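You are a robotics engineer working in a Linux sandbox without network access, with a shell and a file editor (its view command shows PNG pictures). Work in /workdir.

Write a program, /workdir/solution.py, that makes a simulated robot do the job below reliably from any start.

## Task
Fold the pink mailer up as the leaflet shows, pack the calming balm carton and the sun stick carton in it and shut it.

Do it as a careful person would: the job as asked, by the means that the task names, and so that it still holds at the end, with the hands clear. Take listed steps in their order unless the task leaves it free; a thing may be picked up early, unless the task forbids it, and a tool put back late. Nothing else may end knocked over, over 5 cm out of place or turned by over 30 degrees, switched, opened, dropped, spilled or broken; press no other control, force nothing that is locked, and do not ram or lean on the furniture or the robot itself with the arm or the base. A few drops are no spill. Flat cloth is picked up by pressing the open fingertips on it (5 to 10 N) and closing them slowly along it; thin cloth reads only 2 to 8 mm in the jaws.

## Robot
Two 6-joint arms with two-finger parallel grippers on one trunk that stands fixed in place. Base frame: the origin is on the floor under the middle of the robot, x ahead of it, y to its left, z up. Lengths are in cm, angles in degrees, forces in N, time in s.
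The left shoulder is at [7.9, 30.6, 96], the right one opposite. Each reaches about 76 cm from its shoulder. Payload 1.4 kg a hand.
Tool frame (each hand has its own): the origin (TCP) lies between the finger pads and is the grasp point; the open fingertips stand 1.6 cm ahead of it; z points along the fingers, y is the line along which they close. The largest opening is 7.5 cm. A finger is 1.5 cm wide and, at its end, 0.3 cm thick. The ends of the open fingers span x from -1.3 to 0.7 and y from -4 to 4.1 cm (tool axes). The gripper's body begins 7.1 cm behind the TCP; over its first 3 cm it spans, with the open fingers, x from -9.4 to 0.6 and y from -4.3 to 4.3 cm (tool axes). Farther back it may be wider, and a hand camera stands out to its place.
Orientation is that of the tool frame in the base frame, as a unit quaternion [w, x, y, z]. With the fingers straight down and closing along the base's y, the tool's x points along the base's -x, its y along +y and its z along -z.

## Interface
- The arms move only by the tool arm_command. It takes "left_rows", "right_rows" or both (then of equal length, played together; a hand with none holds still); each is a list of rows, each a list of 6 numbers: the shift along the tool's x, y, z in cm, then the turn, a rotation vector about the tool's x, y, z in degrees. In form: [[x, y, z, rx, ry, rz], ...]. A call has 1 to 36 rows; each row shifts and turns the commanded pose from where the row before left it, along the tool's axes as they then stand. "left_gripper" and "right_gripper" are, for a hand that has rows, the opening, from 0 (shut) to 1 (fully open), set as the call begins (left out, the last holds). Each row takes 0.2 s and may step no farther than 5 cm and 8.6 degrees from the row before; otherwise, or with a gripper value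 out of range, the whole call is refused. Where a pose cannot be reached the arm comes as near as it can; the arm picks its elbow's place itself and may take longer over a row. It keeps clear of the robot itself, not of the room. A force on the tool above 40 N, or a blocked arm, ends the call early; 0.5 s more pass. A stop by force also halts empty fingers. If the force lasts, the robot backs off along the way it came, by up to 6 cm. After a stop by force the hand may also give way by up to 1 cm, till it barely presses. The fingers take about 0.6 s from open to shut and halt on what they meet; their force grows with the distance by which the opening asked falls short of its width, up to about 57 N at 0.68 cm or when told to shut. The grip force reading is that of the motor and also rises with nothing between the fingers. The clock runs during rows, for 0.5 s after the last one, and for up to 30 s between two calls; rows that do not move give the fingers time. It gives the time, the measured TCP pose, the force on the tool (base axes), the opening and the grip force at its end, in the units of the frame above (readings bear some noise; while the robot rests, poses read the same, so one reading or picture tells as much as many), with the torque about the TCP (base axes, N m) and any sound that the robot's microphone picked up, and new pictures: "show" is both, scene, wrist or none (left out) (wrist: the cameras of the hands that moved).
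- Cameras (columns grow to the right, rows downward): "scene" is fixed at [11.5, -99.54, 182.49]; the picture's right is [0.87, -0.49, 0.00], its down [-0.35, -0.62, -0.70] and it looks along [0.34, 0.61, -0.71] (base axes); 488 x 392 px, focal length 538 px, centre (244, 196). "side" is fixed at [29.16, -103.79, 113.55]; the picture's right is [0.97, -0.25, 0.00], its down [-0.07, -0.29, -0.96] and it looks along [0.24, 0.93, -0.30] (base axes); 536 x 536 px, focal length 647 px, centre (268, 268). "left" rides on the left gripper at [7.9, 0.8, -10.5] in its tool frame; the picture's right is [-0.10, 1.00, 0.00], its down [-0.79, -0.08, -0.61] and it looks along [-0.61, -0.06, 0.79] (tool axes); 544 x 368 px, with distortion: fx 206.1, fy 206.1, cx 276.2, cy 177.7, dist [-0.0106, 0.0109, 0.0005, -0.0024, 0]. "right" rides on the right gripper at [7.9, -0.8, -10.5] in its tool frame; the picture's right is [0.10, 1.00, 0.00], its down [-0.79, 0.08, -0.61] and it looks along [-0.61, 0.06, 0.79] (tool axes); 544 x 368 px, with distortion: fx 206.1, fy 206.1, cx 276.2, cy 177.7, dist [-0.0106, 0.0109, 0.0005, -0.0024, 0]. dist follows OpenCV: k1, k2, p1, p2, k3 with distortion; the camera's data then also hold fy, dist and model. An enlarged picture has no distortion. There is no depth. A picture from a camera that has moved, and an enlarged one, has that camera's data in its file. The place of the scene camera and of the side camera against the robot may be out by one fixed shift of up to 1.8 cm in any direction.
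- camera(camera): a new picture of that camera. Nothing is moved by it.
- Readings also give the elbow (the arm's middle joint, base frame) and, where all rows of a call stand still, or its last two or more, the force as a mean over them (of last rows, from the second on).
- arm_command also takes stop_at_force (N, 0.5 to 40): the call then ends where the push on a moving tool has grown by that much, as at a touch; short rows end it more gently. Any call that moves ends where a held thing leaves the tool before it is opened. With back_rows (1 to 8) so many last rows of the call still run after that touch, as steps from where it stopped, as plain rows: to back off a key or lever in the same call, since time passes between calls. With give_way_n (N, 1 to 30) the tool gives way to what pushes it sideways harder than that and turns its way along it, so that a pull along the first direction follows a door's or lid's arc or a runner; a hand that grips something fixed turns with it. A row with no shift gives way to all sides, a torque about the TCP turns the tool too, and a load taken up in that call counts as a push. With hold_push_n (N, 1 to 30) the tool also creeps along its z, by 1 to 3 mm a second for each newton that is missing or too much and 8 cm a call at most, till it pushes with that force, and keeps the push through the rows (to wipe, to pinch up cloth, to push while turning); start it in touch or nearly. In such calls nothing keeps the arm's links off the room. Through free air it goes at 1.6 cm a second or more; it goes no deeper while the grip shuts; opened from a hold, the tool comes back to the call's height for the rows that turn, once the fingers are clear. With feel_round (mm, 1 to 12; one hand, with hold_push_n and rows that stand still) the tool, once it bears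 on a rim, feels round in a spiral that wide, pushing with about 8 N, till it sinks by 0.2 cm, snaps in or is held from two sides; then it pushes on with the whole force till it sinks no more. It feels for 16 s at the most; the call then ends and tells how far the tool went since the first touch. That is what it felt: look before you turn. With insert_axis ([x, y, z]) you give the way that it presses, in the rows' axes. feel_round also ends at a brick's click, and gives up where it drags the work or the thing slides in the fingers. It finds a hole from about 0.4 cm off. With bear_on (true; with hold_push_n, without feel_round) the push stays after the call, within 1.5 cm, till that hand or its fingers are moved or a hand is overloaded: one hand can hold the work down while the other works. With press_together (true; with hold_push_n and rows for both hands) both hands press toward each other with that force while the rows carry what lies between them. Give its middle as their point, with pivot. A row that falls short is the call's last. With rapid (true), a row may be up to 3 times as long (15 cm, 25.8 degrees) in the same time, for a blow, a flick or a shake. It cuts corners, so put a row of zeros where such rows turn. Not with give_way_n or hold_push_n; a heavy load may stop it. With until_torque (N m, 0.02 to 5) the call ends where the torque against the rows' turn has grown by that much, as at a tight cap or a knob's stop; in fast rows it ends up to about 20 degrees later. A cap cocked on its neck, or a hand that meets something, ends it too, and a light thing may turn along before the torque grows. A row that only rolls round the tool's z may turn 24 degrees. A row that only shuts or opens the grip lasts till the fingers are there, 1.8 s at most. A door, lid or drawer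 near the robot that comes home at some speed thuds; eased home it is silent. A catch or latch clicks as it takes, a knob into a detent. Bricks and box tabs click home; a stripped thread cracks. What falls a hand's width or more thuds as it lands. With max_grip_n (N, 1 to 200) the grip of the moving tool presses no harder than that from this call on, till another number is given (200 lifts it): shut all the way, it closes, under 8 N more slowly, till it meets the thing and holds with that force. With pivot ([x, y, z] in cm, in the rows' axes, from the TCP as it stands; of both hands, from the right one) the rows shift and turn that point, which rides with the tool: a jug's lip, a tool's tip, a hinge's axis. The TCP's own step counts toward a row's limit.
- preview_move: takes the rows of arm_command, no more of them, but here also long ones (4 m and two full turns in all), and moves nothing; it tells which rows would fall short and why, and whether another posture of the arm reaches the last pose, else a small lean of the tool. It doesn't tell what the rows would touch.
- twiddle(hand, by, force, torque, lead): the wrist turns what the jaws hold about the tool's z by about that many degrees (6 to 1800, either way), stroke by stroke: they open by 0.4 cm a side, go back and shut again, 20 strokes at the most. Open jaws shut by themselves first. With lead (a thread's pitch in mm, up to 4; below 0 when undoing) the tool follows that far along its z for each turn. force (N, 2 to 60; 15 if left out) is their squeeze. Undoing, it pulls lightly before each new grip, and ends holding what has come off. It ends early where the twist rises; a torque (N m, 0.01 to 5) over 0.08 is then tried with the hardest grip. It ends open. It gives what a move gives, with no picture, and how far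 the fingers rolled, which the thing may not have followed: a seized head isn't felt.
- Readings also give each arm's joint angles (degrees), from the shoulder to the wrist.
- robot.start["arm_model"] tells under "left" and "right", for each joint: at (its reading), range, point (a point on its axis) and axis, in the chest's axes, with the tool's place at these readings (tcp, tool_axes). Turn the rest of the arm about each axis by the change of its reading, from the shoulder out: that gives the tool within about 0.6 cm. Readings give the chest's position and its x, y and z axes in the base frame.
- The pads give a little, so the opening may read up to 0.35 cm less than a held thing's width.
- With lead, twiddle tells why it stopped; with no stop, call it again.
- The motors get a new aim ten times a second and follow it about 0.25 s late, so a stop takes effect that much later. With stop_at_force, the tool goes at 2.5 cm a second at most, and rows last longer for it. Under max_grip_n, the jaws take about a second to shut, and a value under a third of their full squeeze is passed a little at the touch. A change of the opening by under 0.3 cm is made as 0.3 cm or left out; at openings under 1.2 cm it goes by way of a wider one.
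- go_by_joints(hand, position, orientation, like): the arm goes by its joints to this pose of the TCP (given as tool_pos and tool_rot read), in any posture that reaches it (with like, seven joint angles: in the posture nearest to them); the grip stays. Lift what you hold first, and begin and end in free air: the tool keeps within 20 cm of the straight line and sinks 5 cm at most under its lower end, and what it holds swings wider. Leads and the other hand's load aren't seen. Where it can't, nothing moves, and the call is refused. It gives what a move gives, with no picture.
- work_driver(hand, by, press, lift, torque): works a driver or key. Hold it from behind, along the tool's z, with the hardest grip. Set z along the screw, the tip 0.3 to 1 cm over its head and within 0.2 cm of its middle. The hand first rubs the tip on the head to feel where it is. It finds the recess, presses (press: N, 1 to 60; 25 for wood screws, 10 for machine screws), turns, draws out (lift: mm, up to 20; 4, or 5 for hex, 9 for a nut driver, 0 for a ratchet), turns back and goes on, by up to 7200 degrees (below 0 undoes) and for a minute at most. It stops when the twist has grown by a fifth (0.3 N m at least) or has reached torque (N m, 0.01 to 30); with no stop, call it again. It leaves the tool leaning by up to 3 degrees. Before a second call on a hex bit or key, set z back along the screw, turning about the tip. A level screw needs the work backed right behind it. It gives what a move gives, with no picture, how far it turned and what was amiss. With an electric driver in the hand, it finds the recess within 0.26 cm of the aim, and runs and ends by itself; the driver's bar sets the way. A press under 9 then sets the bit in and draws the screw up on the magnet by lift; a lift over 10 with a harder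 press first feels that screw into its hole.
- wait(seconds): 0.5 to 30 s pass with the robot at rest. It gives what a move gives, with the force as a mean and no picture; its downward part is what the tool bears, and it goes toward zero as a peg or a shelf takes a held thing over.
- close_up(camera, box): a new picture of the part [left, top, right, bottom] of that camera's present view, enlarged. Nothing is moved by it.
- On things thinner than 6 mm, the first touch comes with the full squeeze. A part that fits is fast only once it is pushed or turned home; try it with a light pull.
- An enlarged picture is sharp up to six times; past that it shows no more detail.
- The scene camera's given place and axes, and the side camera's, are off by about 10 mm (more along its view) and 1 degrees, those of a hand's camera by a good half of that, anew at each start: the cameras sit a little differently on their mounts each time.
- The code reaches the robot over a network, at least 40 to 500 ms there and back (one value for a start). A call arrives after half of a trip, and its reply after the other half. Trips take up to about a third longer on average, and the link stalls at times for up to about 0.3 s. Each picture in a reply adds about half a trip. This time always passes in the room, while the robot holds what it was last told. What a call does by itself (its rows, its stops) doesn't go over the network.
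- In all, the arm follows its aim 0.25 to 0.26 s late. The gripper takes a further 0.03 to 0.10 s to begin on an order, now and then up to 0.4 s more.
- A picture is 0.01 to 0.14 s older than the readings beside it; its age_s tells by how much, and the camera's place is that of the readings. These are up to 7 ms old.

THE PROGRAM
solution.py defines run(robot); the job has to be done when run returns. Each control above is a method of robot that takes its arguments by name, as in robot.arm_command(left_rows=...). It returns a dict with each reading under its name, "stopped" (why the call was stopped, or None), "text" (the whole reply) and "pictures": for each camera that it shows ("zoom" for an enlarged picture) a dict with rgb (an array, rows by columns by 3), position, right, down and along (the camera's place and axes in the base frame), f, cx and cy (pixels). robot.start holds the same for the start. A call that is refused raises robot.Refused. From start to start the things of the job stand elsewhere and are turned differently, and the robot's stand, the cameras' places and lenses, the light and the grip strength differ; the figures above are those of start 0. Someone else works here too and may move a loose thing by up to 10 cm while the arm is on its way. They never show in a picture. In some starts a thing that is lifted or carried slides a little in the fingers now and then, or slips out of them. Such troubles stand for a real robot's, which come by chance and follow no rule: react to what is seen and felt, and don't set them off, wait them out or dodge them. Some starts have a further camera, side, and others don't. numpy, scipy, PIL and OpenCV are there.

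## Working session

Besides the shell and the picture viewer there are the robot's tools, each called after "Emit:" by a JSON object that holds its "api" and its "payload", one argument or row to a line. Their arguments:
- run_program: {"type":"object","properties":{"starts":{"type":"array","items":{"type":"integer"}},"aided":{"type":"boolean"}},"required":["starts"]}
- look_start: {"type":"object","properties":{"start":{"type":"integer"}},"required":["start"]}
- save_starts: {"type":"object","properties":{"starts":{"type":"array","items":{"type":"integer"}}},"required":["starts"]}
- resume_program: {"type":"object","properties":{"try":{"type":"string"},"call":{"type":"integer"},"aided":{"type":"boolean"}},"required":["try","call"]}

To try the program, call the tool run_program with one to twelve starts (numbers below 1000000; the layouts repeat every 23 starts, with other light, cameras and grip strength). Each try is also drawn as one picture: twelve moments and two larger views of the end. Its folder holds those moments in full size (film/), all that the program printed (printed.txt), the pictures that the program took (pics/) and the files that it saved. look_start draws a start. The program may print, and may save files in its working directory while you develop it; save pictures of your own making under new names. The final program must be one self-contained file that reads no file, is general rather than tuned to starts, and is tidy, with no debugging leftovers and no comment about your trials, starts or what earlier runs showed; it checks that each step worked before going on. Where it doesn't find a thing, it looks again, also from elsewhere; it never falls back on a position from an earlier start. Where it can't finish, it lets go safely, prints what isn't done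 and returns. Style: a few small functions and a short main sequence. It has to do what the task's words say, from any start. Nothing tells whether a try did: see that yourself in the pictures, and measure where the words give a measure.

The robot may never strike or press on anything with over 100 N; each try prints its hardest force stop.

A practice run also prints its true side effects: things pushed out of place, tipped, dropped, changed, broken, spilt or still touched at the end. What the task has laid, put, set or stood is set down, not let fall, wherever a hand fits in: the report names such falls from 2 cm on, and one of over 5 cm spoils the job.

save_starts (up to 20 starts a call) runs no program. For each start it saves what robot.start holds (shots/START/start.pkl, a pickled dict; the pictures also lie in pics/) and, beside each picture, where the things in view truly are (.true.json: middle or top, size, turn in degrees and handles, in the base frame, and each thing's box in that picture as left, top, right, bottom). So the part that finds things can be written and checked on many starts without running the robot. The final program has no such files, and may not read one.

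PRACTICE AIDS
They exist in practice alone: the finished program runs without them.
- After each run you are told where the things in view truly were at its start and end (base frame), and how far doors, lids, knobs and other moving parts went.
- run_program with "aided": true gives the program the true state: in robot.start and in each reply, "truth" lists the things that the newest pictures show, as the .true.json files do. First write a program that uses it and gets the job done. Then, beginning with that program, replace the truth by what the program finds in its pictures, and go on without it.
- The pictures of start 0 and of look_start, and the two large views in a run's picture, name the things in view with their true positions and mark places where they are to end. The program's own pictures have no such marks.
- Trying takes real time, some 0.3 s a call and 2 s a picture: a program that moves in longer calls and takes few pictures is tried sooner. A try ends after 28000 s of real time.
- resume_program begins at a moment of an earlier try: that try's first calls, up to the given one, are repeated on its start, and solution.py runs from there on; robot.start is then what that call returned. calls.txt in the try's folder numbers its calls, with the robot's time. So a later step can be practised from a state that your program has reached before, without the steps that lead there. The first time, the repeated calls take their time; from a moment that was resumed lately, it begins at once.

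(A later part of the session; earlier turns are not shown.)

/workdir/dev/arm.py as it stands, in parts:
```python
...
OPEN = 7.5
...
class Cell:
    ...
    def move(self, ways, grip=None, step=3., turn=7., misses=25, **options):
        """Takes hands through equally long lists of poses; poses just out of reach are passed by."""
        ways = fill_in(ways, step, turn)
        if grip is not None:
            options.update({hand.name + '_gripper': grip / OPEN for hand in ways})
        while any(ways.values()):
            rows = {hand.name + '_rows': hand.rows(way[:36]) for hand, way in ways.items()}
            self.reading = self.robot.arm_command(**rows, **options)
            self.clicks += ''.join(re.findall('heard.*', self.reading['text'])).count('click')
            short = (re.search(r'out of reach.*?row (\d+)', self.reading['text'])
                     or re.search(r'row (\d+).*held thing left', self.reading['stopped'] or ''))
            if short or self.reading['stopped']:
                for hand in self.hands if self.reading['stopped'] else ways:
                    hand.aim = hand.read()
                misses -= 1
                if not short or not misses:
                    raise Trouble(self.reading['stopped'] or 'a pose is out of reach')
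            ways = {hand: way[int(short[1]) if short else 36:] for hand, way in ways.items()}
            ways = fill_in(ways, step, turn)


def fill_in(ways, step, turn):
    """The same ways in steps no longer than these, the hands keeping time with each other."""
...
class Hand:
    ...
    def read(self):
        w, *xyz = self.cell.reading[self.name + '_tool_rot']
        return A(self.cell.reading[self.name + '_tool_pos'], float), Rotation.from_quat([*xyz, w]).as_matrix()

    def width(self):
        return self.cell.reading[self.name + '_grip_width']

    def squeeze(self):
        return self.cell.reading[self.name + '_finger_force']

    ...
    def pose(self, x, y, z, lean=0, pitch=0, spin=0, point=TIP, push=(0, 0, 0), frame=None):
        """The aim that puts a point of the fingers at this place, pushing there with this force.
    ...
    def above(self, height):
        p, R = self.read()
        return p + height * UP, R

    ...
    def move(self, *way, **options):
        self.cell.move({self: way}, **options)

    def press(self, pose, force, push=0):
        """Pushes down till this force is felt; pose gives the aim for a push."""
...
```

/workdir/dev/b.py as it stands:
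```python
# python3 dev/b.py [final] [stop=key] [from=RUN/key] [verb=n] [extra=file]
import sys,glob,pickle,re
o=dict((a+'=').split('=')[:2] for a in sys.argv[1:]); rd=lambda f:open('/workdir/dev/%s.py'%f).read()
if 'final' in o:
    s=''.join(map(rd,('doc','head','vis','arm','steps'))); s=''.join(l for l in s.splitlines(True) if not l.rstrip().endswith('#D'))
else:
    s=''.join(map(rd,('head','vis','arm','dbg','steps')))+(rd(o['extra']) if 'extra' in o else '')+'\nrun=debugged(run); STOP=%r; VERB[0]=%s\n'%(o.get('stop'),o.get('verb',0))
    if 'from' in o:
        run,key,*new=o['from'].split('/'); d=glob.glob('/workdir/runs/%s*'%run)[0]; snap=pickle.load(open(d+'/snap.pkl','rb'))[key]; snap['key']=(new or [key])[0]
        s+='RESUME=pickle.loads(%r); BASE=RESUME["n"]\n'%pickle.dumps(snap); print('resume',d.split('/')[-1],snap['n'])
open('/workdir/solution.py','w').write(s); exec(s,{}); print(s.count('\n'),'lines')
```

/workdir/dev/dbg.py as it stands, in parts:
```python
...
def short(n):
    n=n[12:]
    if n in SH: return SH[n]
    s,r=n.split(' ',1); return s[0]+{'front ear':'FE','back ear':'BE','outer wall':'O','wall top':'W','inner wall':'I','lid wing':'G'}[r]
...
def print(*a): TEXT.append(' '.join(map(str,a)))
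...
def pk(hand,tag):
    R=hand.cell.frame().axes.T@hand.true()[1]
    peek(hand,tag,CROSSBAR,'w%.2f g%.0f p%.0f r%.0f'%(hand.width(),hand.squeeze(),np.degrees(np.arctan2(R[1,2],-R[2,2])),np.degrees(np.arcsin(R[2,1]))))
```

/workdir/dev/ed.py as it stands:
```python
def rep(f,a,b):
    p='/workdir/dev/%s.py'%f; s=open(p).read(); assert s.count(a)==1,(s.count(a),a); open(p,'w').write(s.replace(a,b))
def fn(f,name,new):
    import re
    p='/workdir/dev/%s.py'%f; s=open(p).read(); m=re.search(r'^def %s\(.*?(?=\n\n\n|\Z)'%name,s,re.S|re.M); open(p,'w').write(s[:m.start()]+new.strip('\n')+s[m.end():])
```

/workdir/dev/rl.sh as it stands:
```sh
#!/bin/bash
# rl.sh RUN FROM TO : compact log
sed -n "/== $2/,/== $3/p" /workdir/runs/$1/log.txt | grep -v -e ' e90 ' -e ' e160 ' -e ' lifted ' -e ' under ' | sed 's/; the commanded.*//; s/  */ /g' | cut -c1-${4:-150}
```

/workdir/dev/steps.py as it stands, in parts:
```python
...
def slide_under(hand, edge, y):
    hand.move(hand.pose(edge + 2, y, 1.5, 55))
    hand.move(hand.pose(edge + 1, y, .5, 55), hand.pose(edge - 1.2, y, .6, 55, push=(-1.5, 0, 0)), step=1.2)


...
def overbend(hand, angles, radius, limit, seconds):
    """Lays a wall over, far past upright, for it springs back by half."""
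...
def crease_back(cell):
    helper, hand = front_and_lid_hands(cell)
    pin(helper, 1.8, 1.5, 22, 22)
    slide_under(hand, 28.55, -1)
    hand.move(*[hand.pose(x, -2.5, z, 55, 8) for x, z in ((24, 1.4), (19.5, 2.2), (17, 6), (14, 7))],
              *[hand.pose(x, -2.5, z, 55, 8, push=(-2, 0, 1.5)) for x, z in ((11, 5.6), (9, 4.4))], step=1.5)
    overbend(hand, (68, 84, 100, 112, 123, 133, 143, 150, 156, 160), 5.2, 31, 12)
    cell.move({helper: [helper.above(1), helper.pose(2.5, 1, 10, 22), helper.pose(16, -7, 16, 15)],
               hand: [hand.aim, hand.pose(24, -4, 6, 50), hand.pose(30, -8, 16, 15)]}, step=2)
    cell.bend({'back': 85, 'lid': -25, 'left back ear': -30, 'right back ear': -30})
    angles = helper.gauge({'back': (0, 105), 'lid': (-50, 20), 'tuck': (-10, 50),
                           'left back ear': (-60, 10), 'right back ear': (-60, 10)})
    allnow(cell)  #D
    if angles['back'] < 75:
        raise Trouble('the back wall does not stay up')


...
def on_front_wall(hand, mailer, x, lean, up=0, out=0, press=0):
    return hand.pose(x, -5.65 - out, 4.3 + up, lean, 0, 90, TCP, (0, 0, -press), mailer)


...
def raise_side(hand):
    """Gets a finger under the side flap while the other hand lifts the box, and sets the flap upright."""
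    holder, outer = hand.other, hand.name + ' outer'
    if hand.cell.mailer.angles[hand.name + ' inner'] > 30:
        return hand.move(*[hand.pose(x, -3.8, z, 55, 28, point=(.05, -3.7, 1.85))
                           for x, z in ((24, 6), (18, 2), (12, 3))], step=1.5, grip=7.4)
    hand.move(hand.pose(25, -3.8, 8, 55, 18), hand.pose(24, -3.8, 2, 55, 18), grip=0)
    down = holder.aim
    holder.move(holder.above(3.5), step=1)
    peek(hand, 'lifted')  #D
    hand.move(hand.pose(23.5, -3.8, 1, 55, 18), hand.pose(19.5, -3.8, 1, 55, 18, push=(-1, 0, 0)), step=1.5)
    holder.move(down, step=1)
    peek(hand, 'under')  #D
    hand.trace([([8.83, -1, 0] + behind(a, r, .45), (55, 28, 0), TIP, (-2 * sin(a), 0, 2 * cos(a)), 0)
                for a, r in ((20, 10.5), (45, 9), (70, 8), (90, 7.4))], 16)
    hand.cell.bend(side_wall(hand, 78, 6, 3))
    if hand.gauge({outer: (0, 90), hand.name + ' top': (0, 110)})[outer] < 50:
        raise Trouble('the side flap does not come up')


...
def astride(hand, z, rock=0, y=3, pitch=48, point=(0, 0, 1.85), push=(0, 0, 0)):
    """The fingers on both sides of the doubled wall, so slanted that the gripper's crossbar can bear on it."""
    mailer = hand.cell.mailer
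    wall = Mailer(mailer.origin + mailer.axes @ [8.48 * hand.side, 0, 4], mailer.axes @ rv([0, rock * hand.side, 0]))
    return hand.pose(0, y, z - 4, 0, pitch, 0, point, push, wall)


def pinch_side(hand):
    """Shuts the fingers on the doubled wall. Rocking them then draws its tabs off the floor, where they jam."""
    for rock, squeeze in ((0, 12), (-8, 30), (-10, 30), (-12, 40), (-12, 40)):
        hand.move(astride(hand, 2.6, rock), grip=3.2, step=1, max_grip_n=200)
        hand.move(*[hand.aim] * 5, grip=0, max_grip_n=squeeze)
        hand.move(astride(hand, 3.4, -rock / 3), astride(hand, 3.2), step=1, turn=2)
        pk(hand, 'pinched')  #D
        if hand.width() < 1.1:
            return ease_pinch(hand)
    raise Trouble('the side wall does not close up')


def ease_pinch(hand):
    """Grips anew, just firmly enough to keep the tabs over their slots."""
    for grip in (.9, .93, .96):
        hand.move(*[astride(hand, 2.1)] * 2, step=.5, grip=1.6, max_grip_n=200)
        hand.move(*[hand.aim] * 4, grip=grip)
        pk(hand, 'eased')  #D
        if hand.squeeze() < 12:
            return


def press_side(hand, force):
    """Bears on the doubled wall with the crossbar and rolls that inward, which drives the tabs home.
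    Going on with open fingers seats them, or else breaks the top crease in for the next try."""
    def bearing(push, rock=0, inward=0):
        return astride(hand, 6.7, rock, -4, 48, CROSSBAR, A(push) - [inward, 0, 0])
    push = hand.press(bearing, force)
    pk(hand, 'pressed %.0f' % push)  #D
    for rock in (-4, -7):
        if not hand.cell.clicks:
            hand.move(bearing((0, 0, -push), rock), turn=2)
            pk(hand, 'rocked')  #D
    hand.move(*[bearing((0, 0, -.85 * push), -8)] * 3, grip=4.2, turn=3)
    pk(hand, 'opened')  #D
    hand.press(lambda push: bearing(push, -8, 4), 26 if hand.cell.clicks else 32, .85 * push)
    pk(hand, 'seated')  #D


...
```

```bash
cd /workdir; dev/rl.sh 094_start58 latch_side.1 close_side.2 | head -22; dev/rl.sh 089_start41 hold.2 xxx | head -40; sed -n '/== raise_side/,/== roll/p' runs/089_start41/log.txt | cut -c1-140| head -40
```

```text
== latch_side.1 244 t375
249 pinched r [ 9. -4.8 8.6] w0.91 g13 p48 r-2 F [ 0 0 -1] # M41.2,1.3 y-88 t0 rBE=90 rO=90 rW=68 rI=112
 !! 251 ease_pinch stopped in row 2 (right hand): the held thing left the tool
253 eased r [ 8.8 -4.3 7.8] w0.88 g15 p48 r-2 F [ 2 -3 5] # M41.3,1.3 y-89 t0 rW=62
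256 eased r [ 8.8 -4.3 7.8] w0.91 g15 p48 r-1 F [ 0 -1 3] # rI=118
259 eased r [ 8.8 -4.4 7.8] w1.29 g2 p49 r-1 F [1 0 2] # rI=113
 press 17 26
273 pressed 17 r [ 8.4 -3.4 6.8] w0.84 g52 p51 r-2 F [ 5 -8 26] # M42.6,2.1 y-90 t1 F=86 B=86 rI=118
275 rocked r [ 8.2 -3.4 6.7] w0.88 g52 p51 r-5 F [ 7 -11 25] # M42.6,2.2 y-90 t0 
277 rocked r [ 7.8 -3.3 6.8] w0.91 g55 p51 r-6 F [ 8 -11 25] 
279 opened r [ 6.9 -3. 6.9] w4.17 g0 p51 r-5 F [-4 -1 16] # rO=87 rW=68 rI=82
 press 25 30
282 seated r [ 6.8 -3.3 5.9] w4.20 g0 p50 r-8 F [-1 -6 30] # M42.6,2.3 y-89 t0 rO=89 rW=96 rI=64
287 pinched r [ 8.7 -5.2 8.5] w0.94 g19 p48 r-0 F [-2 0 -2] # rW=69 rI=111
 !! 289 ease_pinch stopped in row 4 (right hand): the held thing left the tool
290 eased r [ 8.7 -4.8 7.8] w0.88 g43 p49 r-1 F [-1 0 -1] # M42.7,2.2 y-89 t1 
 !! 292 ease_pinch stopped in row 3 (right hand): the held thing left the tool
294 eased r [ 8.6 -4.9 7.7] w0.88 g54 p49 r-1 F [-2 1 2] # rW=71 rI=109
297 eased r [ 8.5 -4.6 7.9] w1.01 g5 p49 r-0 F [0 0 1] # M42.7,2.2 y-89 t0 rW=69
 !! 303 right_back_wall stopped in row 1 (right hand): the held thing left the tool
 ~ 309 heard: click, click
 press 18 29
== hold.2 294 t583
 gauge F 89(90) L -28(-30)
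303 held r [ 3.8 -5.7 3.8] F [ 0 -1 11] # M40.1,-0.2 y-88 t0 
== fold_ears.2 303 t602
 gauge B 92(91) L -31(-30) lBE -15(-13) lFE 0(0)
313 see_side l q0.92 d0.2,0 # lBE=78
 gauge B 93(91) L -32(-30) lBE 86(78) lFE 0(0)
321 see_side l q0.90 d0.1,0 # lFE=92
 gauge B 93(91) L -32(-30) lBE 78(78) lFE 93(92)
329 see_side l q0.92 d0.1,0 lFE~82 lBE~97 # lBE=86
 gauge B 93(91) L -31(-30) lBE 97(86) lFE 82(92)
== raise_side.2 329 t655
 gauge lO -0(1) lW -1(0)
close_side: the side flap does not come up
 FAILED [('close_side', 1160), ('g', 661), ('raise_side', 1086)]
343 t=673 F=91 lFE=92 rFE=90 lBE=86 rBE=90 rO=90 rW=86 rI=93 
353 find_mailer r q0.82 d1.3,1 lFE~82 lBE~97 # M40.4,-0.4 y-88 t0 
== hold.2+ 353 t691
 gauge F 90(91) L -33(-30)
362 held r [ 3.9 -5.7 4.2] F [ 1 0 11] # M40.3,-0.2 y-89 t0 
== fold_ears.2+ 362 t712
 gauge lO -1(0) lW 0(0) B 93(91) L -32(-30) lBE 87(86) lFE 95(92)
== raise_side.2+ 364 t714
 gauge lO -0(1) lW -2(-0)
close_side: the side flap does not come up
 FAILED [('close_side', 1160), ('g', 661), ('raise_side', 1086)]
378 t=732 F=91 lFE=92 rFE=90 lBE=86 rBE=90 rO=90 rW=86 rI=93 
== hold.2++ 388 t751
 gauge F 90(91) L -33(-30)
397 held r [ 3.9 -5.7 4.2] F [ 1 -1 10] 
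== fold_ears.2++ 397 t771
 gauge lO -1(1) lW -1(-0) B 93(91) L -32(-30) lBE 87(86) lFE 94(92)
== raise_side.2++ 399 t774
 gauge lO 0(1) lW -2(-0)
close_side: the side flap does not come up
 FAILED [('close_side', 1160), ('g', 661), ('raise_side', 1086)]
413 t=792 F=91 lFE=92 rFE=90 lBE=86 rBE=90 rO=90 rW=86 rI=93 
== raise_side.1 189 t356
192 lifted r [24.8 -3.4  0.9]  F [ 0  0 -1] # M40.7,0.6 y-91 t12 F=79 lBE=-40
195 under r [21.4 -3.3  0.8]  F [3 1 0] # M40.7,1.8 y-89 t0 F=92 rO=4 rW=4 rI=4
200 raise_side r q0.76 d2.0,1 lBE~-57 # rO=76
   gauge rO 76(76) rW 9(5)
== roll_side.1 200 t374
== raise_side.2 329 t655
332 lifted l [25.3 -2.3  1.8]  F [1 0 0] # M38.9,-1.2 y-88 t5 
335 under l [19.8 -3.8  1.5]  F [ 0  0 -1] # M40.3,-0.3 y-89 t0 
   gauge lO -0(1) lW -1(0)
close_side: the side flap does not come up
  FAILED [('close_side', 1160), ('g', 661), ('raise_side', 1086)]
343  t=673 F=91 lFE=92 rFE=90 lBE=86 rBE=90 rO=90 rW=86 rI=93 
353 find_mailer r q0.82 d1.3,1 lFE~82 lBE~97 # M40.4,-0.4 y-88 t0 
== hold.2+ 353 t691
   gauge F 90(91) L -33(-30)
362 held r [ 3.9 -5.7  4.2]  F [ 1  0 11] # M40.3,-0.2 y-89 t0 
== fold_ears.2+ 362 t712
   gauge lO -1(0) lW 0(0) B 93(91) L -32(-30) lBE 87(86) lFE 95(92)
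== raise_side.2+ 364 t714
367 lifted l [25.7 -1.9  1.8]  F [0 0 1] # M38.9,-1.3 y-89 t5 
370 under l [20.5 -3.6  1.2]  F [0 0 0] # M40.4,-0.5 y-89 t0 
   gauge lO -0(1) lW -2(-0)
close_side: the side flap does not come up
  FAILED [('close_side', 1160), ('g', 661), ('raise_side', 1086)]
378  t=732 F=91 lFE=92 rFE=90 lBE=86 rBE=90 rO=90 rW=86 rI=93 
== hold.2++ 388 t751
   gauge F 90(91) L -33(-30)
397 held r [ 3.9 -5.7  4.2]  F [ 1 -1 10] 
== fold_ears.2++ 397 t771
   gauge lO -1(1) lW -1(-0) B 93(91) L -32(-30) lBE 87(86) lFE 94(92)
== raise_side.2++ 399 t774
402 lifted l [25.3 -1.7  1.9]  F [0 0 1] # M38.9,-1.0 y-88 t6 
405 under l [20.  -3.5  1.4]  F [-1  0 -1] # M40.2,-0.3 y-89 t0 
   gauge lO 0(1) lW -2(-0)
close_side: the side flap does not come up
  FAILED [('close_side', 1160), ('g', 661), ('raise_side', 1086)]
413  t=792 F=91 lFE=92 rFE=90 lBE=86 rBE=90 rO=90 rW=86 rI=93 
```

```bash
cd /workdir
cat > dev/x2.py <<'E'
MAXFAIL=1
def raw(hand,grip,n=4,**o):
    if grip is not None: o[hand.name+'_gripper']=grip/OPEN
    hand.cell.reading=hand.cell.robot.r.arm_command(**{hand.name+'_rows':[[0]*6]*n},**o)
    if hand.cell.reading['stopped']: hand.aim=hand.read()
    return '%.2f/%.0f%s'%(hand.width(),hand.squeeze(),'S' if hand.cell.reading['stopped'] else '')
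def pinch_side(hand):
    hand.move(astride(hand, 2.6), grip=3.2, step=1, max_grip_n=200)
    hand.move(*[hand.aim] * 5, grip=0, max_grip_n=12)
    hand.move(astride(hand, 3.4), astride(hand, 2.4), step=1, turn=2)
    for x in (.9,1.0,.8):
        print('direct',x,*[' '.join((raw(hand,2.5,3,max_grip_n=200),raw(hand,0,6,max_grip_n=12),raw(hand,x,4,max_grip_n=200),raw(hand,None,8)))[9:]+' |' for _ in range(5)])
    for f in (3,6,8):
        print('force',f,*[' '.join((raw(hand,2.5,3,max_grip_n=200),raw(hand,0,6,max_grip_n=f),raw(hand,None,10)))[6:]+' |' for _ in range(5)])
    for x in (.95,):
        print('from2.5',x,*[' '.join((raw(hand,2.5,3,max_grip_n=200),raw(hand,x,5),raw(hand,None,8)))[6:]+' |' for _ in range(6)])
    raise Halt
E
python3 dev/b.py from=089_start58/latch_side.1 extra=x2 verb=1 stop=close_side.2
```

```text
resume 089_start58 244
1463 lines
```

Emit:
{"api": "resume_program", "payload": {
  "try": "089_start58",
  "call": 244,
  "aided": true
}}

```text
start 58: the program ran to its end; ended at 649 s after 127 calls; force stops 0; side effects: care box front is still touched; care box right side is still touched; care box right inner is still touched; picture: runs/095_start58/film.png
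truly, at the start (base frame, cm): pink mailer middle [35.8, 9.5, 74.1], turned -95.0 degrees; calming balm carton middle [51.1, 34.7, 74.9], turned -69.0 degrees; pink mailer inside top [36.2, 9.5, 74.3], turned -95.0 degrees; sun stick carton middle [46.0, -22.2, 74.9], turned 49.0 degrees; pink mailer left inner wall middle [37.5, 28.4, 74.1], turned to 0.0 degrees (shut 90.0, open 0.0); pink mailer left wall top middle [37.2, 25.0, 74.1], turned to 0.0 degrees (shut 90.0, open 0.0); pink mailer left front ear middle [28.1, 21.3, 74.1], turned to -0.0 degrees (shut 90.0, open 0.0); pink mailer left outer wall middle [36.9, 21.5, 74.1], turned to -0.0 degrees (shut 90.0, open 0.0); pink mailer right inner wall middle [34.1, -9.3, 74.1], turned to 0.0 degrees (shut 90.0, open 0.0)
truly, at the end (base frame, cm): pink mailer middle [41.5, 0.9, 74.1], turned -89.0 degrees; calming balm carton middle [44.0, 46.7, 74.9], turned -92.0 degrees; pink mailer inside top [41.9, 1.0, 74.3], turned -89.0 degrees; sun stick carton middle [44.2, -47.0, 74.9], turned 88.0 degrees; pink mailer right inner wall middle [41.7, -7.2, 77.7], turned to 119.3 degrees (shut 90.0, open 0.0); pink mailer right outer wall middle [41.7, -7.9, 77.3], turned to 90.4 degrees (shut 90.0, open 0.0); pink mailer right wall top middle [41.7, -7.5, 80.6], turned to 60.3 degrees (shut 90.0, open 0.0); pink mailer right back ear middle [45.2, -7.5, 77.5], turned to 90.0 degrees (shut 90.0, open 0.0); pink mailer front wall middle [35.9, 0.8, 77.3], turned to 91.4 degrees (shut 90.0, open 0.0); pink mailer right front ear middle [38.6, -7.6, 77.1], turned to 89.9 degrees (shut 90.0, open 0.0); pink mailer left front ear middle [35.7, 11.8, 77.2], turned to -0.9 degrees (shut 90.0, open 0.0); pink mailer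 back wall middle [47.6, 1.1, 77.3], turned to 82.3 degrees (shut 90.0, open 0.0); pink mailer right lid wing middle [51.8, -8.9, 84.6], turned to 0.1 degrees (shut 90.0, open 0.0); pink mailer left outer wall middle [41.3, 12.9, 74.2], turned to 0.0 degrees (shut 90.0, open 0.0); pink mailer lid middle [51.6, 1.1, 84.6], turned to -32.6 degrees (shut 90.0, open 0.0); pink mailer left wall top middle [41.2, 16.4, 74.2], turned to 0.0 degrees (shut 90.0, open 0.0)
truly, parts that move: pink mailer left inner wall turns from 90 (shut) to 0 (open) degrees: 0 at the start, 0 to 0 on the way, 0 at the end; pink mailer left wall top turns from 90 (shut) to 0 (open) degrees: 0 at the start, 0 to 0 on the way, 0 at the end; pink mailer left front ear turns from 90 (shut) to 0 (open) degrees: -0 at the start, -1 to -0 on the way, -0.9 at the end; pink mailer left outer wall turns from 90 (shut) to 0 (open) degrees: -0 at the start, -0 to -0 on the way, 0 at the end; pink mailer right inner wall turns from 90 (shut) to 0 (open) degrees: 0 at the start, 0 to 120 on the way, 119.3 at the end; pink mailer right front ear turns from 90 (shut) to 0 (open) degrees: 89.6 at the start, 89.4 to 90 on the way, 89.9 at the end; pink mailer right outer wall turns from 90 (shut) to 0 (open) degrees: 90 at the start, 88.1 to 90.4 on the way, 90.4 at the end; pink mailer front wall turns from 90 (shut) to 0 (open) degrees: 91.4 at the start, 91.3 to 91.4 on the way, 91.4 at the end
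== latch_side.1 244 t375
direct 0.9 91/8 0.91/8 0.91/8 | 88/14 0.88/29 0.84/54 | 88/10 0.88/22 0.84/54 | 88/20 0.88/16 0.88/24 | 88/16 0.84/53 0.84/53 |
direct 1.0 88/11 0.84/56 0.84/56 | 88/11 0.84/42 0.84/47 | 88/11 0.84/43 0.91/4 | 88/13 0.84/42 0.91/5 | 88/23 0.91/5 0.91/5 |
direct 0.8 88/19 0.88/20 0.88/20 | 88/16 0.84/49 0.84/50 | 88/9 0.88/10 0.88/9 | 88/16 0.84/50 0.84/50 | 88/20 0.88/19 0.88/19 |
force 3  0.98/2 0.98/2 |  0.98/2 0.98/2 |  0.84/27 0.84/27 |  0.94/2 0.94/3 |  0.88/18 0.88/18 |
force 6  0.88/8 0.88/8 |  0.84/26 0.84/26 |  0.88/9 0.88/8 |  0.88/21 0.88/21 |  0.84/26 0.84/26 |
force 8  0.84/28 0.84/28 |  0.84/29 0.84/28 |  0.84/30 0.84/30 |  0.88/8 0.88/8 |  0.84/25 0.84/24 |
from2.5 0.95  0.94/2 0.94/2 |  0.94/2 0.94/2 |  0.98/2 0.98/2 |  0.98/2 0.98/2 |  1.33/1 0.98/4 |  0.84/47 0.84/47 |
```

```bash
cd /workdir
cat > /tmp/e.py <<'E'
exec(open('/workdir/dev/ed.py').read())
fn('steps','ease_pinch','''
def ease_pinch(hand):
    """Grips anew, just firmly enough to keep the tabs over their slots; tells whether the wall is still closed up."""
    for _ in range(4):
        hand.move(*[astride(hand, 2.1)] * 2, step=.5, grip=2.2, max_grip_n=200)
        hand.move(*[hand.aim] * 10, grip=.98)
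        pk(hand, 'eased')  #D
        if hand.squeeze() < 12 and hand.width() < 1.06:
            break
    return hand.width() < 1.06
''')
rep('steps',"""        if hand.width() < 1.1:
            return ease_pinch(hand)
""","""        if hand.width() < 1.1 and ease_pinch(hand):
            return
""")
rep('steps',"    holder.move(holder.above(3.5), step=1)\n","    holder.move(on_front_wall(holder, hand.cell.mailer, 3, 55, 2.8), step=1, turn=3)\n")
rep('steps',"    holder.move(down, step=1)\n","    holder.move(down, step=1, turn=3)\n")
E
python3 /tmp/e.py; dev/rl.sh 089_start37 crease_front.1 raise_side.1 170; for d in runs/086* runs/089*; do echo -n "${d:14}: "; sed -n '/== crease_back/,/== face/p' $d/log.txt | grep -e ' over ' -e 'gauge B' | sed 's/  */ /g' | cut -c1-90| tr '\n' ' '; echo; done
```

```text
== crease_front.1 66 t102
84 see_flap r q0.59 d0.2,1 # F=10
 gauge F 9(10)
96 see_flap r q0.65 d0.3,1 # F=25
 gauge F 27(25)
111 over r [ 3.3 -2.9 3.5] 7 F [3 2 1] # F=134
114 see_flap r q0.66 d0.2,0 # F=73
 gauge F 74(73)
== raise_tuck.1 115 t170
134 see_flap l q0.81 d1.9,2 # T=11
 gauge T 8(11)
146 see_flap l q0.81 d1.7,2 # T=31
 gauge T 29(31)
== crease_back.1 147 t219
176 over l [ 1.6 -2.5 2.5] 8 F [20 -1 26] # M39.9,-5.9 y5 t0 B=145 L=-37 rG=-2 lBE=-23 rBE=-23
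179 crease_back r q0.86 d0.8,1 rBE~-9 # B=82 L=-17 T=23 lBE=-10
 gauge B 82(82) L -18(-17) T 22(23) lBE -10(-10) rBE -9(-23)
182 t=274 F=72 B=82 L=-17 T=23 lBE=-10 
== face_robot.1 182 t274
185 face_robot l q0.77 d2.2,3 # rBE=-10
193 face_robot l q0.90 d3.5,2 # M40.8,1.6 y-85 t0 
== close_side.1 193 t301
== hold.1 193 t301
195 hold l q0.87 d0.5,0 # B=78
 gauge F 72(73) L -14(-17)
202 held l [ 4.2 -5.5 4. ] F [ 4 -1 17] # M41.2,0.3 y-88 t0 F=92
== fold_ears.1 202 t317
 gauge B 78(77) L -16(-17) rBE -11(-10) rFE 2(0)
212 see_side r q0.79 d0.3,1 # B=61 rBE=78
 gauge B 62(61) L -17(-17) rBE 76(78) rFE 1(0)
220 see_side r q0.84 d0.1,0 # B=61 lBE=-8 rBE=83
 gauge B 62(61) L -17(-17) rBE 81(83) rFE 1(0)
228 see_side r q0.81 d0.1,0 rFE~-3 # rFE=90
 gauge B 63(62) L -17(-17) rBE 81(83) rFE -3(90)
236 see_side r q0.76 d0.1,0 # rFE=94
 gauge B 62(62) L -16(-17) rBE 81(83) rFE 92(94)
== raise_side.1 236 t377
33: 168 over l [ 0.9 -2.3 1.9] 10 F [10 -3 18] # B=160 L=-61 rG=-3 lBE=-76 rBE=-76  gauge B 91(92) L -30(-32) T 21(22) lBE -46(-44) rBE -39(-76) 
34: 200 over r [ 1.5 -2.6 1.6] 10 F [11 -3 23] # B=161 L=-58 T=20 lG=-7 lBE=-78 rBE=-78  gauge B 91(93) L -30(-32) T 20(20) lBE -60(-78) rBE -47(-44) 
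36: 205 over r [ 0.3 -2.5 1.5] 10 F [10 -3 17] # M39.8,5.1 y-178 t0 B=161 L=-58 lG=-7 lBE=-77   gauge B 91(93) L -29(-32) T 21(23) lBE -57(-77) rBE -46(-44) 
37: 171 over l [-1.4 -2.5 1.8] 10 F [-3 -1 11] # M40.0,-5.3 y3 t0 B=61 L=145 T=-103 lG=-23 rG= 269 over l [ 0.6 -2.2 1.6] 10 F [14 -2 23] # M40.1,-5.6 y6 t0 F=66 B=160 L=-57 T=-60 lBE=-  gauge B 96(96) L -16(-6) T 41(-60) lBE -39(-43) rBE -60(-75) 
38: 166 over r [ 1.1 -3. 1.4] 10 F [14 -3 25] # B=162 L=-60 T=21 lG=-7 lBE=-79 rBE=-79  gauge B 91(93) L -31(-32) T 22(21) lBE -60(-79) rBE -47(-45) 
39: 165 over l [-0.4 -2.4 1.6] 10 F [ 1 1 12] # B=158 L=-55 T=20 rG=-8 lBE=-69 rBE=-69  gauge B 91(91) L -29(-29) T 20(20) lBE -40(-39) rBE -39(-69) 
37: 176 over l [ 1.6 -2.5 2.5] 8 F [20 -1 26] # M39.9,-5.9 y5 t0 B=145 L=-37 rG=-2 lBE=-23 rBE  gauge B 82(82) L -18(-17) T 22(23) lBE -10(-10) rBE -9(-23) 
41: 145 over r [ 1.2 -2.3 1.6] 10 F [10 -4 21] # F=70 B=161 L=-58 lG=-4 lBE=-77 rBE=-77  gauge B 90(92) L -30(-31) T 16(16) lBE -57(-77) rBE -45(-44) 
44: 199 over r [ 1.7 -2.6 1.6] 10 F [15 -3 24] # M40.8,5.2 y177 t0 B=161 L=-62 T=22 lG=-5 lBE=  gauge B 90(93) L -30(-34) T 20(22) lBE -57(-78) rBE -46(-45) 
45: 176 over l [ 0.2 -3. 1.7] 9 F [18 0 27] # B=161 L=-62 T=20 rG=-4 lBE=-78 rBE=-78  gauge B 92(92) L -32(-34) T 19(20) lBE -46(-45) rBE -39(-78) 
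53: 154 over r [ 0.4 -2.5 0.9] 10 F [13 -2 20] # B=161 L=-61 lG=-8 lBE=-79 rBE=-79  gauge B 90(93) L -31(-33) T 20(19) lBE -60(-79) rBE -46(-45) 
58: 176 over r [ 0.5 -2.5 1.8] 10 F [10 -4 20] # B=161 L=-61 lG=-6 lBE=-78 rBE=-78  gauge B 90(92) L -31(-33) T 21(23) lBE -60(-78) rBE -46(-44) 
63: 165 over l [ 1.9 -2.1 1.6] 9 F [17 0 27] # M39.9,-5.8 y4 t0 B=161 L=-66 T=21 lBE=-78 rBE=-  gauge B 92(92) L -35(-36) T 21(21) lBE -46(-45) rBE -39(-78) 
66: 171 over r [ 1.1 -2.3 2.2] 9 F [17 -2 27] # M41.0,5.7 y173 t0 B=161 L=-63 T=24 lBE=-77 rBE  gauge B 90(92) L -31(-34) T 23(24) lBE -57(-77) rBE -45(-44) 
```

```bash
cd /workdir; cat > /tmp/e.py <<'E'
exec(open('/workdir/dev/ed.py').read())
rep('steps',"""    slide_under(hand, 28.55, -1)
    hand.move(*[hand.pose(x, -2.5, z, 55, 8) for x, z in ((24, 1.4), (19.5, 2.2), (17, 6), (14, 7))],
              *[hand.pose(x, -2.5, z, 55, 8, push=(-2, 0, 1.5)) for x, z in ((11, 5.6), (9, 4.4))], step=1.5)
    overbend(hand, (68, 84, 100, 112, 123, 133, 143, 150, 156, 160), 5.2, 31, 12)
""","""    if cell.mailer.angles['back'] < 45:
        slide_under(hand, 28.55, -1)
        hand.move(*[hand.pose(x, -2.5, z, 55, 8) for x, z in ((24, 1.4), (19.5, 2.2), (17, 6), (14, 7))], step=1.5)
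    else:
        hand.move(hand.pose(27, -2.5, 9, 50, 8), hand.pose(20, -2.5, 5.6, 55, 8), grip=0)
    hand.move(*[hand.pose(x, -2.5, z, 55, 8, push=(-2, 0, 1.5)) for x, z in ((11, 5.6), (9, 4.4))], step=1.5)
    overbend(hand, (68, 84, 100, 112, 123, 133, 143, 150, 156, 160), 5.45, 31, 12)
""")
rep('steps',"if angles['back'] < 75:","if angles['back'] < 86:")
E
python3 /tmp/e.py; python3 dev/b.py from=089_start37/crease_back.1 stop=pack.1
```

```text
resume 089_start37 147
1450 lines
```

Emit:
{"api": "resume_program", "payload": {
  "try": "089_start37",
  "call": 147,
  "aided": true
}}

```text
start 37: the program ran to its end; ended at 731 s after 316 calls; force stops 0; side effects: none; picture: runs/096_start37/film.png
truly, at the start (base frame, cm): pink mailer middle [47.9, 2.0, 74.1], turned 27.0 degrees; calming balm carton middle [47.5, 35.8, 74.9], turned -109.0 degrees; pink mailer inside top [47.7, 2.4, 74.3], turned 27.0 degrees; sun stick carton middle [40.5, -36.7, 74.9], turned -160.0 degrees; pink mailer tuck flap middle [36.3, 24.9, 74.1], turned to -0.0 degrees (shut 90.0, open 0.0); pink mailer lid middle [40.0, 17.6, 74.1], turned to -0.0 degrees (shut 90.0, open 0.0); pink mailer right lid wing middle [48.9, 22.1, 74.1], turned to 0.0 degrees (shut 90.0, open 0.0); pink mailer left lid wing middle [31.0, 13.1, 74.1], turned to 0.0 degrees (shut 90.0, open 0.0)
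truly, at the end (base frame, cm): pink mailer middle [42.3, -0.6, 74.1], turned -94.0 degrees; calming balm carton middle [44.3, 46.4, 74.9], turned -90.0 degrees; pink mailer inside top [42.7, -0.6, 74.3], turned -94.0 degrees; sun stick carton middle [44.3, -46.9, 74.9], turned -87.0 degrees; pink mailer right wall top middle [41.7, -9.1, 80.4], turned to 93.4 degrees (shut 90.0, open 0.0); pink mailer right front ear middle [38.6, -8.9, 77.1], turned to 89.5 degrees (shut 90.0, open 0.0); pink mailer right lid wing middle [50.3, -11.2, 85.1], turned to -1.2 degrees (shut 90.0, open 0.0); pink mailer right outer wall middle [41.7, -9.4, 77.3], turned to 89.6 degrees (shut 90.0, open 0.0); pink mailer left wall top middle [42.9, 7.9, 80.4], turned to 92.5 degrees (shut 90.0, open 0.0); pink mailer right inner wall middle [41.8, -8.7, 77.3], turned to 86.0 degrees (shut 90.0, open 0.0); pink mailer left front ear middle [39.8, 8.1, 77.1], turned to 89.5 degrees (shut 90.0, open 0.0); pink mailer right back ear middle [44.9, -9.3, 77.2], turned to 89.5 degrees (shut 90.0, open 0.0); pink mailer left outer wall middle [42.9, 8.3, 77.3], turned to 89.6 degrees (shut 90.0, open 0.0); pink mailer left inner wall middle [42.9, 7.6, 77.3], turned to 86.9 degrees (shut 90.0, open 0.0); pink mailer left lid wing middle [51.6, 8.9, 85.1], turned to 0.1 degrees (shut 90.0, open 0.0); pink mailer left back ear middle [46.0, 7.7, 77.2], turned to 89.5 degrees (shut 90.0, open 0.0)
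truly, parts that move: pink mailer tuck flap turns from 90 (shut) to 0 (open) degrees: -0 at the start, -0 to 65.4 on the way, 23.6 at the end; pink mailer lid turns from 90 (shut) to 0 (open) degrees: -0 at the start, -59.6 to 40.4 on the way, -31.6 at the end; pink mailer right lid wing turns from 90 (shut) to 0 (open) degrees: 0 at the start, -7.2 to 0.1 on the way, -1.2 at the end; pink mailer left lid wing turns from 90 (shut) to 0 (open) degrees: 0 at the start, 0 to 0.1 on the way, 0.1 at the end; pink mailer left inner wall turns from 90 (shut) to 0 (open) degrees: 0 at the start, 0 to 110.4 on the way, 86.9 at the end; pink mailer left front ear turns from 90 (shut) to 0 (open) degrees: -0 at the start, -0 to 171.6 on the way, 89.5 at the end; pink mailer left wall top turns from 90 (shut) to 0 (open) degrees: -0 at the start, -0 to 99.4 on the way, 92.5 at the end; pink mailer left back ear turns from 90 (shut) to 0 (open) degrees: 0 at the start, -71.6 to 155.5 on the way, 89.5 at the end
crease_back@186:the back wall does not stay up
   astray left [-0.   1.3 -1.5] [-8.8 12.9  1.5]
== pack.1 463 t731
```

```bash
cd /workdir; dev/rl.sh 096_start37 crease_back.1 xxx 140 | grep -v -e see_side -e 'gauge B [0-9]*([0-9]*) L [-0-9()]* [lr]BE [-0-9()]* [lr]FE'; grep -e lifted -e under runs/096_start37/log.txt
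```

```text
== crease_back.1 147 t219
180 over l [ 1.8 -2.7 2.4] 8 F [18 0 26] # M39.8,-5.8 y5 t0 B=147 L=-41 rG=-2 lBE=-28 rBE=-28
183 crease_back r q0.86 d0.7,1 rBE~-12 # B=84 L=-20 T=23 lBE=-13
 gauge B 83(84) L -20(-20) T 22(23) lBE -13(-13) rBE -12(-28)
186 t=278 F=73 B=84 L=-20 T=23 lBE=-13 
crease_back: the back wall does not stay up
 FAILED [('crease_back', 946)]
189 t=278 F=73 B=84 L=-20 T=23 lBE=-13 
201 pin r q0.85 d0.8,1 # rBE=-13
226 over l [ 1.8 -2.8 1.6] 10 F [ 8 -1 19] # B=159 L=-60 rG=-6 lBE=-72 rBE=-72
229 crease_back r q0.87 d0.5,1 rBE~-39 # B=91 L=-32 rG=-1 lBE=-40
 gauge B 90(91) L -30(-32) T 21(23) lBE -41(-40) rBE -39(-72)
232 t=346 F=73 B=91 L=-32 T=23 lBE=-40 
== face_robot.1 232 t346
235 face_robot l q0.93 d2.0,5 # rBE=-40
243 face_robot l q0.91 d4.0,2 # M40.8,1.6 y-84 t0 lBE=-38
== close_side.1 243 t374
== hold.1 243 t374
245 hold l q0.93 d0.5,0 # B=86
 gauge F 72(73) L -29(-32)
252 held l [ 4.3 -5.5 3.8] F [ 1 -1 11] # M41.0,0.1 y-88 t0 F=92 rBE=-38
== fold_ears.1 252 t390
== raise_side.1 270 t424
281 raise_side r q0.83 d1.2,1 # M40.6,0.7 y-87 t0 rBE=88 rO=83 rW=4 rI=3
 gauge rO 85(83) rW 5(4)
== roll_side.1 281 t439
== latch_side.1 291 t452
296 pinched r [ 8.7 -4.6 8.6] w0.89 g20 p48 r-2 F [ 2 1 -1] # rO=90 rW=65 rI=115
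 !! 298 ease_pinch stopped in row 3 (right hand): the held thing left the tool
300 eased r [ 8.4 -4.5 8.3] w1.01 g3 p49 r-1 F [ 1 -1 3] # M41.1,0.5 y-88 t0 rBE=90 rW=61 rI=118
314 pressed 16 r [ 9.3 -4.2 7.6] w1.03 g5 p48 r-2 F [ 6 -9 28] # M40.5,0.9 y-85 t0 B=88 lBE=-11 rW=70 rI=110
316 rocked r [ 9.5 -4.1 6.9] w1.13 g10 p48 r-6 F [ 7 -9 28] 
318 rocked r [ 9.3 -4.2 7.2] w1.22 g16 p48 r-8 F [ 6 -8 29] 
320 opened r [ 7.8 -3.3 6.9] w4.22 g0 p49 r-8 F [-2 -3 20] # rO=88 rW=74 rI=80
323 seated r [ 8.1 -3.9 6.6] w4.20 g1 p49 r-10 F [-2 -7 29] # rW=89 rI=67
 !! 324 latch_side stopped in row 5 (right hand): the held thing left the tool
329 pinched r [ 8.8 -5. 8.1] w0.89 g27 p46 r-2 F [ 1 -1 -2] # M40.5,0.7 y-86 t0 rO=90 rW=70 rI=110
 !! 331 ease_pinch stopped in row 5 (right hand): the held thing left the tool
333 eased r [ 8.5 -4.8 7.7] w0.86 g50 p47 r-2 F [1 0 2] # rW=72 rI=108
336 eased r [ 8.2 -4.5 7.8] w1.01 g6 p48 r-0 F [1 0 0] # M40.7,0.9 y-85 t0 rW=70 rI=110
 !! 337 right_back_wall stopped in row 1 (right hand): the held thing left the tool
 ~ 348 heard: click, click
350 pressed 18 r [ 9. -3.5 6.8] w1.03 g7 p47 r-4 F [ 7 -11 33] # rW=90 rI=90
352 opened r [ 7.7 -3.6 6.6] w4.22 g0 p49 r-9 F [-4 -7 24] # rW=95 rI=85
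355 seated r [ 7.6 -4.2 7.1] w4.27 g1 p49 r-9 F [ 0 -6 26] 
 choose [366.8 333.8]
== close_side.2 362 t586
== hold.2 362 t586
 gauge F 90(91) L -31(-31)
371 held r [ 3.4 -5.6 4.5] F [ 3 -2 14] # M41.1,-0.3 y-92 t0 F=91
== fold_ears.2 371 t602
== raise_side.2 389 t635
400 raise_side l q0.84 d1.5,1 # lBE=88 lO=79 lW=4 lI=3
 gauge lO 79(79) lW 4(4)
== roll_side.2 400 t650
== latch_side.2 410 t663
415 pinched l [ 7.6 -4.5 7.7] w2.71 g8 p47 r-1 F [ 0 -1 -1] # M42.6,-1.1 y-96 t0 F=89 lO=90 lW=92 lI=70
419 pinched l [ 7.8 -4. 7.8] w0.89 g28 p47 r-1 F [ 3 -2 -2] # M42.6,-1.0 y-95 t0 lW=70 lI=110
422 eased l [ 7.6 -3.8 7.7] w1.08 g6 p49 r0 F [ 4 -4 6] # lBE=90
 !! 424 ease_pinch stopped in row 3 (left hand): the held thing left the tool
426 eased l [ 7.5 -3.5 7.8] w0.98 g6 p49 r-0 F [ 2 -2 3] # lW=74 lI=107
 ~ 427 heard: click, click
 !! 428 press stopped in row 3 (left hand): the held thing left the tool
431 pressed 13 l [ 7.7 -3.7 7.5] w1.03 g9 p49 r1 F [ 3 -9 30] # M42.9,-1.3 y-96 t0 lW=93 lI=87
 !! 432 press_side ['left (row 2: the arm would meet the other arm; short by 0.4 cm and 3.0 degrees)']
 !! 433 press_side ['left (row 1: the arm would meet the other arm; short by 1.2 cm and 3.0 degrees)']
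 !! 434 press_side ['left (row 1: the arm would meet the other arm; short by 1.4 cm and 3.0 degrees)']
 !! 435 press_side ['left (row 1: the arm would meet the other arm; short by 1.3 cm and 3.0 degrees)']
 !! 436 press_side ['left (row 1: the arm would meet the other arm; short by 1.3 cm and 3.0 degrees)']
 !! 437 press_side ['left (row 1: the arm would meet the other arm; short by 1.3 cm and 3.0 degrees)']
 !! 438 press_side ['left (row 1: the arm would meet the other arm; short by 1.4 cm and 3.0 degrees)']
 !! 439 press_side ['left (row 1: the arm would meet the other arm; short by 1.4 cm and 3.0 degrees)']
 !! 440 press_side ['left (row 1: the arm would meet the other arm; short by 1.4 cm and 3.0 degrees)']
 !! 441 press_side ['left (row 1: the arm would meet the other arm; short by 1.3 cm and 3.0 degrees)']
 !! 442 press_side ['left (row 1: the arm would meet the other arm; short by 1.3 cm and 3.0 degrees)']
 !! 443 press_side ['left (row 1: the arm would meet the other arm; short by 1.4 cm and 3.0 degrees)']
 !! 444 press_side ['left (row 1: the arm would meet the other arm; short by 1.5 cm and 3.0 degrees)']
 !! 445 press_side ['left (row 1: the arm would meet the other arm; short by 1.2 cm and 3.0 degrees)']
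 !! 446 press_side ['left (row 1: the arm would meet the other arm; short by 1.3 cm and 3.0 degrees)']
 !! 447 press_side ['left (row 1: the arm would meet the other arm; short by 1.5 cm and 3.0 degrees)']
 !! 448 press_side ['left (row 1: the arm would meet the other arm; short by 1.4 cm and 3.0 degrees)']
 !! 449 press_side ['left (row 1: the arm would meet the other arm; short by 1.4 cm and 3.0 degrees)']
 !! 450 press_side ['left (row 1: the arm would meet the other arm; short by 1.4 cm and 3.0 degrees)']
 !! 451 press_side ['left (row 1: the arm would meet the other arm; short by 1.4 cm and 3.0 degrees)']
 !! 452 press_side ['left (row 1: the arm would meet the other arm; short by 1.4 cm and 3.0 degrees)']
 !! 453 press_side ['left (row 1: the arm would meet the other arm; short by 1.4 cm and 3.0 degrees)']
 !! 454 press_side ['left (row 1: the arm would meet the other arm; short by 1.4 cm and 3.0 degrees)']
 !! 455 press_side ['left (row 1: the arm would meet the other arm; short by 1.3 cm and 3.0 degrees)']
 !! 456 press_side ['left (row 1: the arm would meet the other arm; short by 1.5 cm and 3.0 degrees)']
 choose [295.4 267.3]
462 choose l q0.87 d2.2,2 # M42.3,-0.6 y-94 t0 F=90 B=90
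 astray left [-0. 1.3 -1.5] [-8.8 12.9 1.5]
== pack.1 463 t731
273 lifted r [24.  -3.3 -2. ]  F [1 0 0] # M40.6,0.1 y-86 t9 F=87 B=83 lBE=-36 lO=2 lW=2
276 under r [19.9 -3.4  1.2]  F [ 2  1 -1] # M40.5,0.7 y-88 t0 F=92 lO=1 rO=10 rW=7 rI=6
392 lifted l [24.1 -3.   0.8]  F [0 0 0] # M40.2,-0.8 y-97 t6 
395 under l [20.4 -3.8  1.5]  F [2 0 0] # M41.1,-1.0 y-93 t0 lO=8 lW=7 lI=6
```

```bash
cd /workdir
cat > /tmp/e.py <<'E'
exec(open('/workdir/dev/ed.py').read())
rep('arm',"""            rows = {hand.name + '_rows': hand.rows(way[:36]) for hand, way in ways.items()}
""","""            filled = fill_in(ways, step, turn)
            rows = {hand.name + '_rows': hand.rows(way[:36]) for hand, way in filled.items()}
""")
rep('arm',"""            ways = {hand: way[int(short[1]) if short else 36:] for hand, way in ways.items()}
            ways = fill_in(ways, step, turn)
""","""            done = int(short[1]) if short else 36
            ways = {hand: way[max(done - len(filled[hand]) + len(way), 1):] for hand, way in ways.items()}
""")
rep('steps',"""    hand.move(*[bearing((0, 0, -.85 * push), -8)] * 3, grip=4.2, turn=3)
    pk(hand, 'opened')  #D
    hand.press(lambda push: bearing(push, -8, 4), 26 if hand.cell.clicks else 32, .85 * push)
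""","""    rock, force = (-4, 24) if hand.cell.clicks else (-8, 32)
    hand.move(*[bearing((0, 0, -.85 * push), rock)] * 3, grip=4.2, turn=3)
    pk(hand, 'opened')  #D
    hand.press(lambda push: bearing(push, rock, 3), force, .85 * push)
""")
E
python3 /tmp/e.py; python3 dev/b.py from=089_start41/raise_side.2 extra=x0
```

```text
resume 089_start41 329
1453 lines
```

Emit:
{"api": "resume_program", "payload": {
  "try": "089_start41",
  "call": 329,
  "aided": true
}}

```text
start 41: the program ran to its end; ended at 1163 s after 244 calls; force stops 1, the hardest at 40 N; side effects: none; picture: runs/097_start41/film.png
truly, at the start (base frame, cm): pink mailer middle [33.7, -5.7, 74.1], turned -137.0 degrees; calming balm carton middle [32.8, 38.7, 74.9], turned 3.0 degrees; pink mailer inside top [34.0, -5.9, 74.3], turned -137.0 degrees; sun stick carton middle [31.4, -30.9, 74.9], turned 64.0 degrees; pink mailer right back ear middle [31.6, -19.5, 74.1], turned to 0.0 degrees (shut 90.0, open 0.0); pink mailer right outer wall middle [24.9, -13.8, 74.1], turned to -0.0 degrees (shut 90.0, open 0.0); pink mailer right wall top middle [22.4, -16.2, 74.1], turned to 0.0 degrees (shut 90.0, open 0.0); pink mailer back wall middle [39.7, -12.1, 74.1], turned to -0.0 degrees (shut 90.0, open 0.0); pink mailer right inner wall middle [19.9, -18.6, 74.1], turned to 0.0 degrees (shut 90.0, open 0.0); pink mailer left front ear middle [35.8, 8.2, 74.1], turned to -0.0 degrees (shut 90.0, open 0.0); pink mailer right front ear middle [19.7, -6.8, 74.1], turned to -0.0 degrees (shut 90.0, open 0.0); pink mailer right lid wing middle [38.3, -25.3, 74.1], turned to 0.0 degrees (shut 90.0, open 0.0); pink mailer front wall middle [27.7, 0.8, 74.1], turned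 to 0.0 degrees (shut 90.0, open 0.0); pink mailer lid middle [45.6, -18.4, 74.1], turned to -0.0 degrees (shut 90.0, open 0.0); pink mailer left outer wall middle [42.5, 2.5, 74.1], turned to -0.0 degrees (shut 90.0, open 0.0); pink mailer left wall top middle [45.0, 4.9, 74.1], turned to 0.0 degrees (shut 90.0, open 0.0)
truly, at the end (base frame, cm): pink mailer middle [40.5, 0.8, 74.1], turned -91.0 degrees; calming balm carton middle [41.4, 3.1, 75.2], turned 88.0 degrees; pink mailer inside top [40.9, 0.7, 74.3], turned -91.0 degrees; sun stick carton middle [40.9, -2.6, 75.2], turned 90.0 degrees; pink mailer left wall top middle [40.6, 9.3, 80.4], turned to 94.0 degrees (shut 90.0, open 0.0); pink mailer left front ear middle [37.4, 9.3, 77.2], turned to 89.5 degrees (shut 90.0, open 0.0); pink mailer right wall top middle [40.3, -7.8, 80.5], turned to 86.1 degrees (shut 90.0, open 0.0); pink mailer left outer wall middle [40.6, 9.6, 77.3], turned to 89.6 degrees (shut 90.0, open 0.0); pink mailer left inner wall middle [40.6, 8.9, 77.3], turned to 85.3 degrees (shut 90.0, open 0.0); pink mailer left lid wing middle [40.7, 8.2, 77.9], turned to 97.0 degrees (shut 90.0, open 0.0); pink mailer right front ear middle [37.2, -7.7, 77.2], turned to 89.5 degrees (shut 90.0, open 0.0); pink mailer right outer wall middle [40.3, -8.1, 77.3], turned to 89.6 degrees (shut 90.0, open 0.0); pink mailer left back ear middle [43.7, 9.2, 77.1], turned to 89.5 degrees (shut 90.0, open 0.0); pink mailer right inner wall middle [40.3, -7.4, 77.4], turned to 93.3 degrees (shut 90.0, open 0.0); pink mailer right lid wing middle [40.5, -6.6, 77.9], turned to 97.9 degrees (shut 90.0, open 0.0); pink mailer right back ear middle [43.4, -7.8, 77.1], turned to 89.5 degrees (shut 90.0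, open 0.0)
truly, parts that move: pink mailer right back ear turns from 90 (shut) to 0 (open) degrees: 0 at the start, -76.8 to 165.5 on the way, 89.5 at the end; pink mailer right outer wall turns from 90 (shut) to 0 (open) degrees: -0 at the start, -0 to 90.5 on the way, 89.6 at the end; pink mailer right wall top turns from 90 (shut) to 0 (open) degrees: 0 at the start, 0 to 87.4 on the way, 86.1 at the end; pink mailer back wall turns from 90 (shut) to 0 (open) degrees: -0 at the start, -0 to 160.6 on the way, 90.9 at the end; pink mailer right inner wall turns from 90 (shut) to 0 (open) degrees: 0 at the start, 0 to 117.7 on the way, 93.3 at the end; pink mailer left front ear turns from 90 (shut) to 0 (open) degrees: -0 at the start, -0 to 170.7 on the way, 89.5 at the end; pink mailer right front ear turns from 90 (shut) to 0 (open) degrees: -0 at the start, -0 to 168.8 on the way, 89.5 at the end; pink mailer right lid wing turns from 90 (shut) to 0 (open) degrees: 0 at the start, -1.5 to 172 on the way, 97.9 at the end
573  t=1161 lG=97 rG=98 lFE=90 rFE=90 lBE=90 rBE=90 lO=90 lW=94 lI=85 rO=90 rW=86 rI=93 
The mailer is packed and shut.
```

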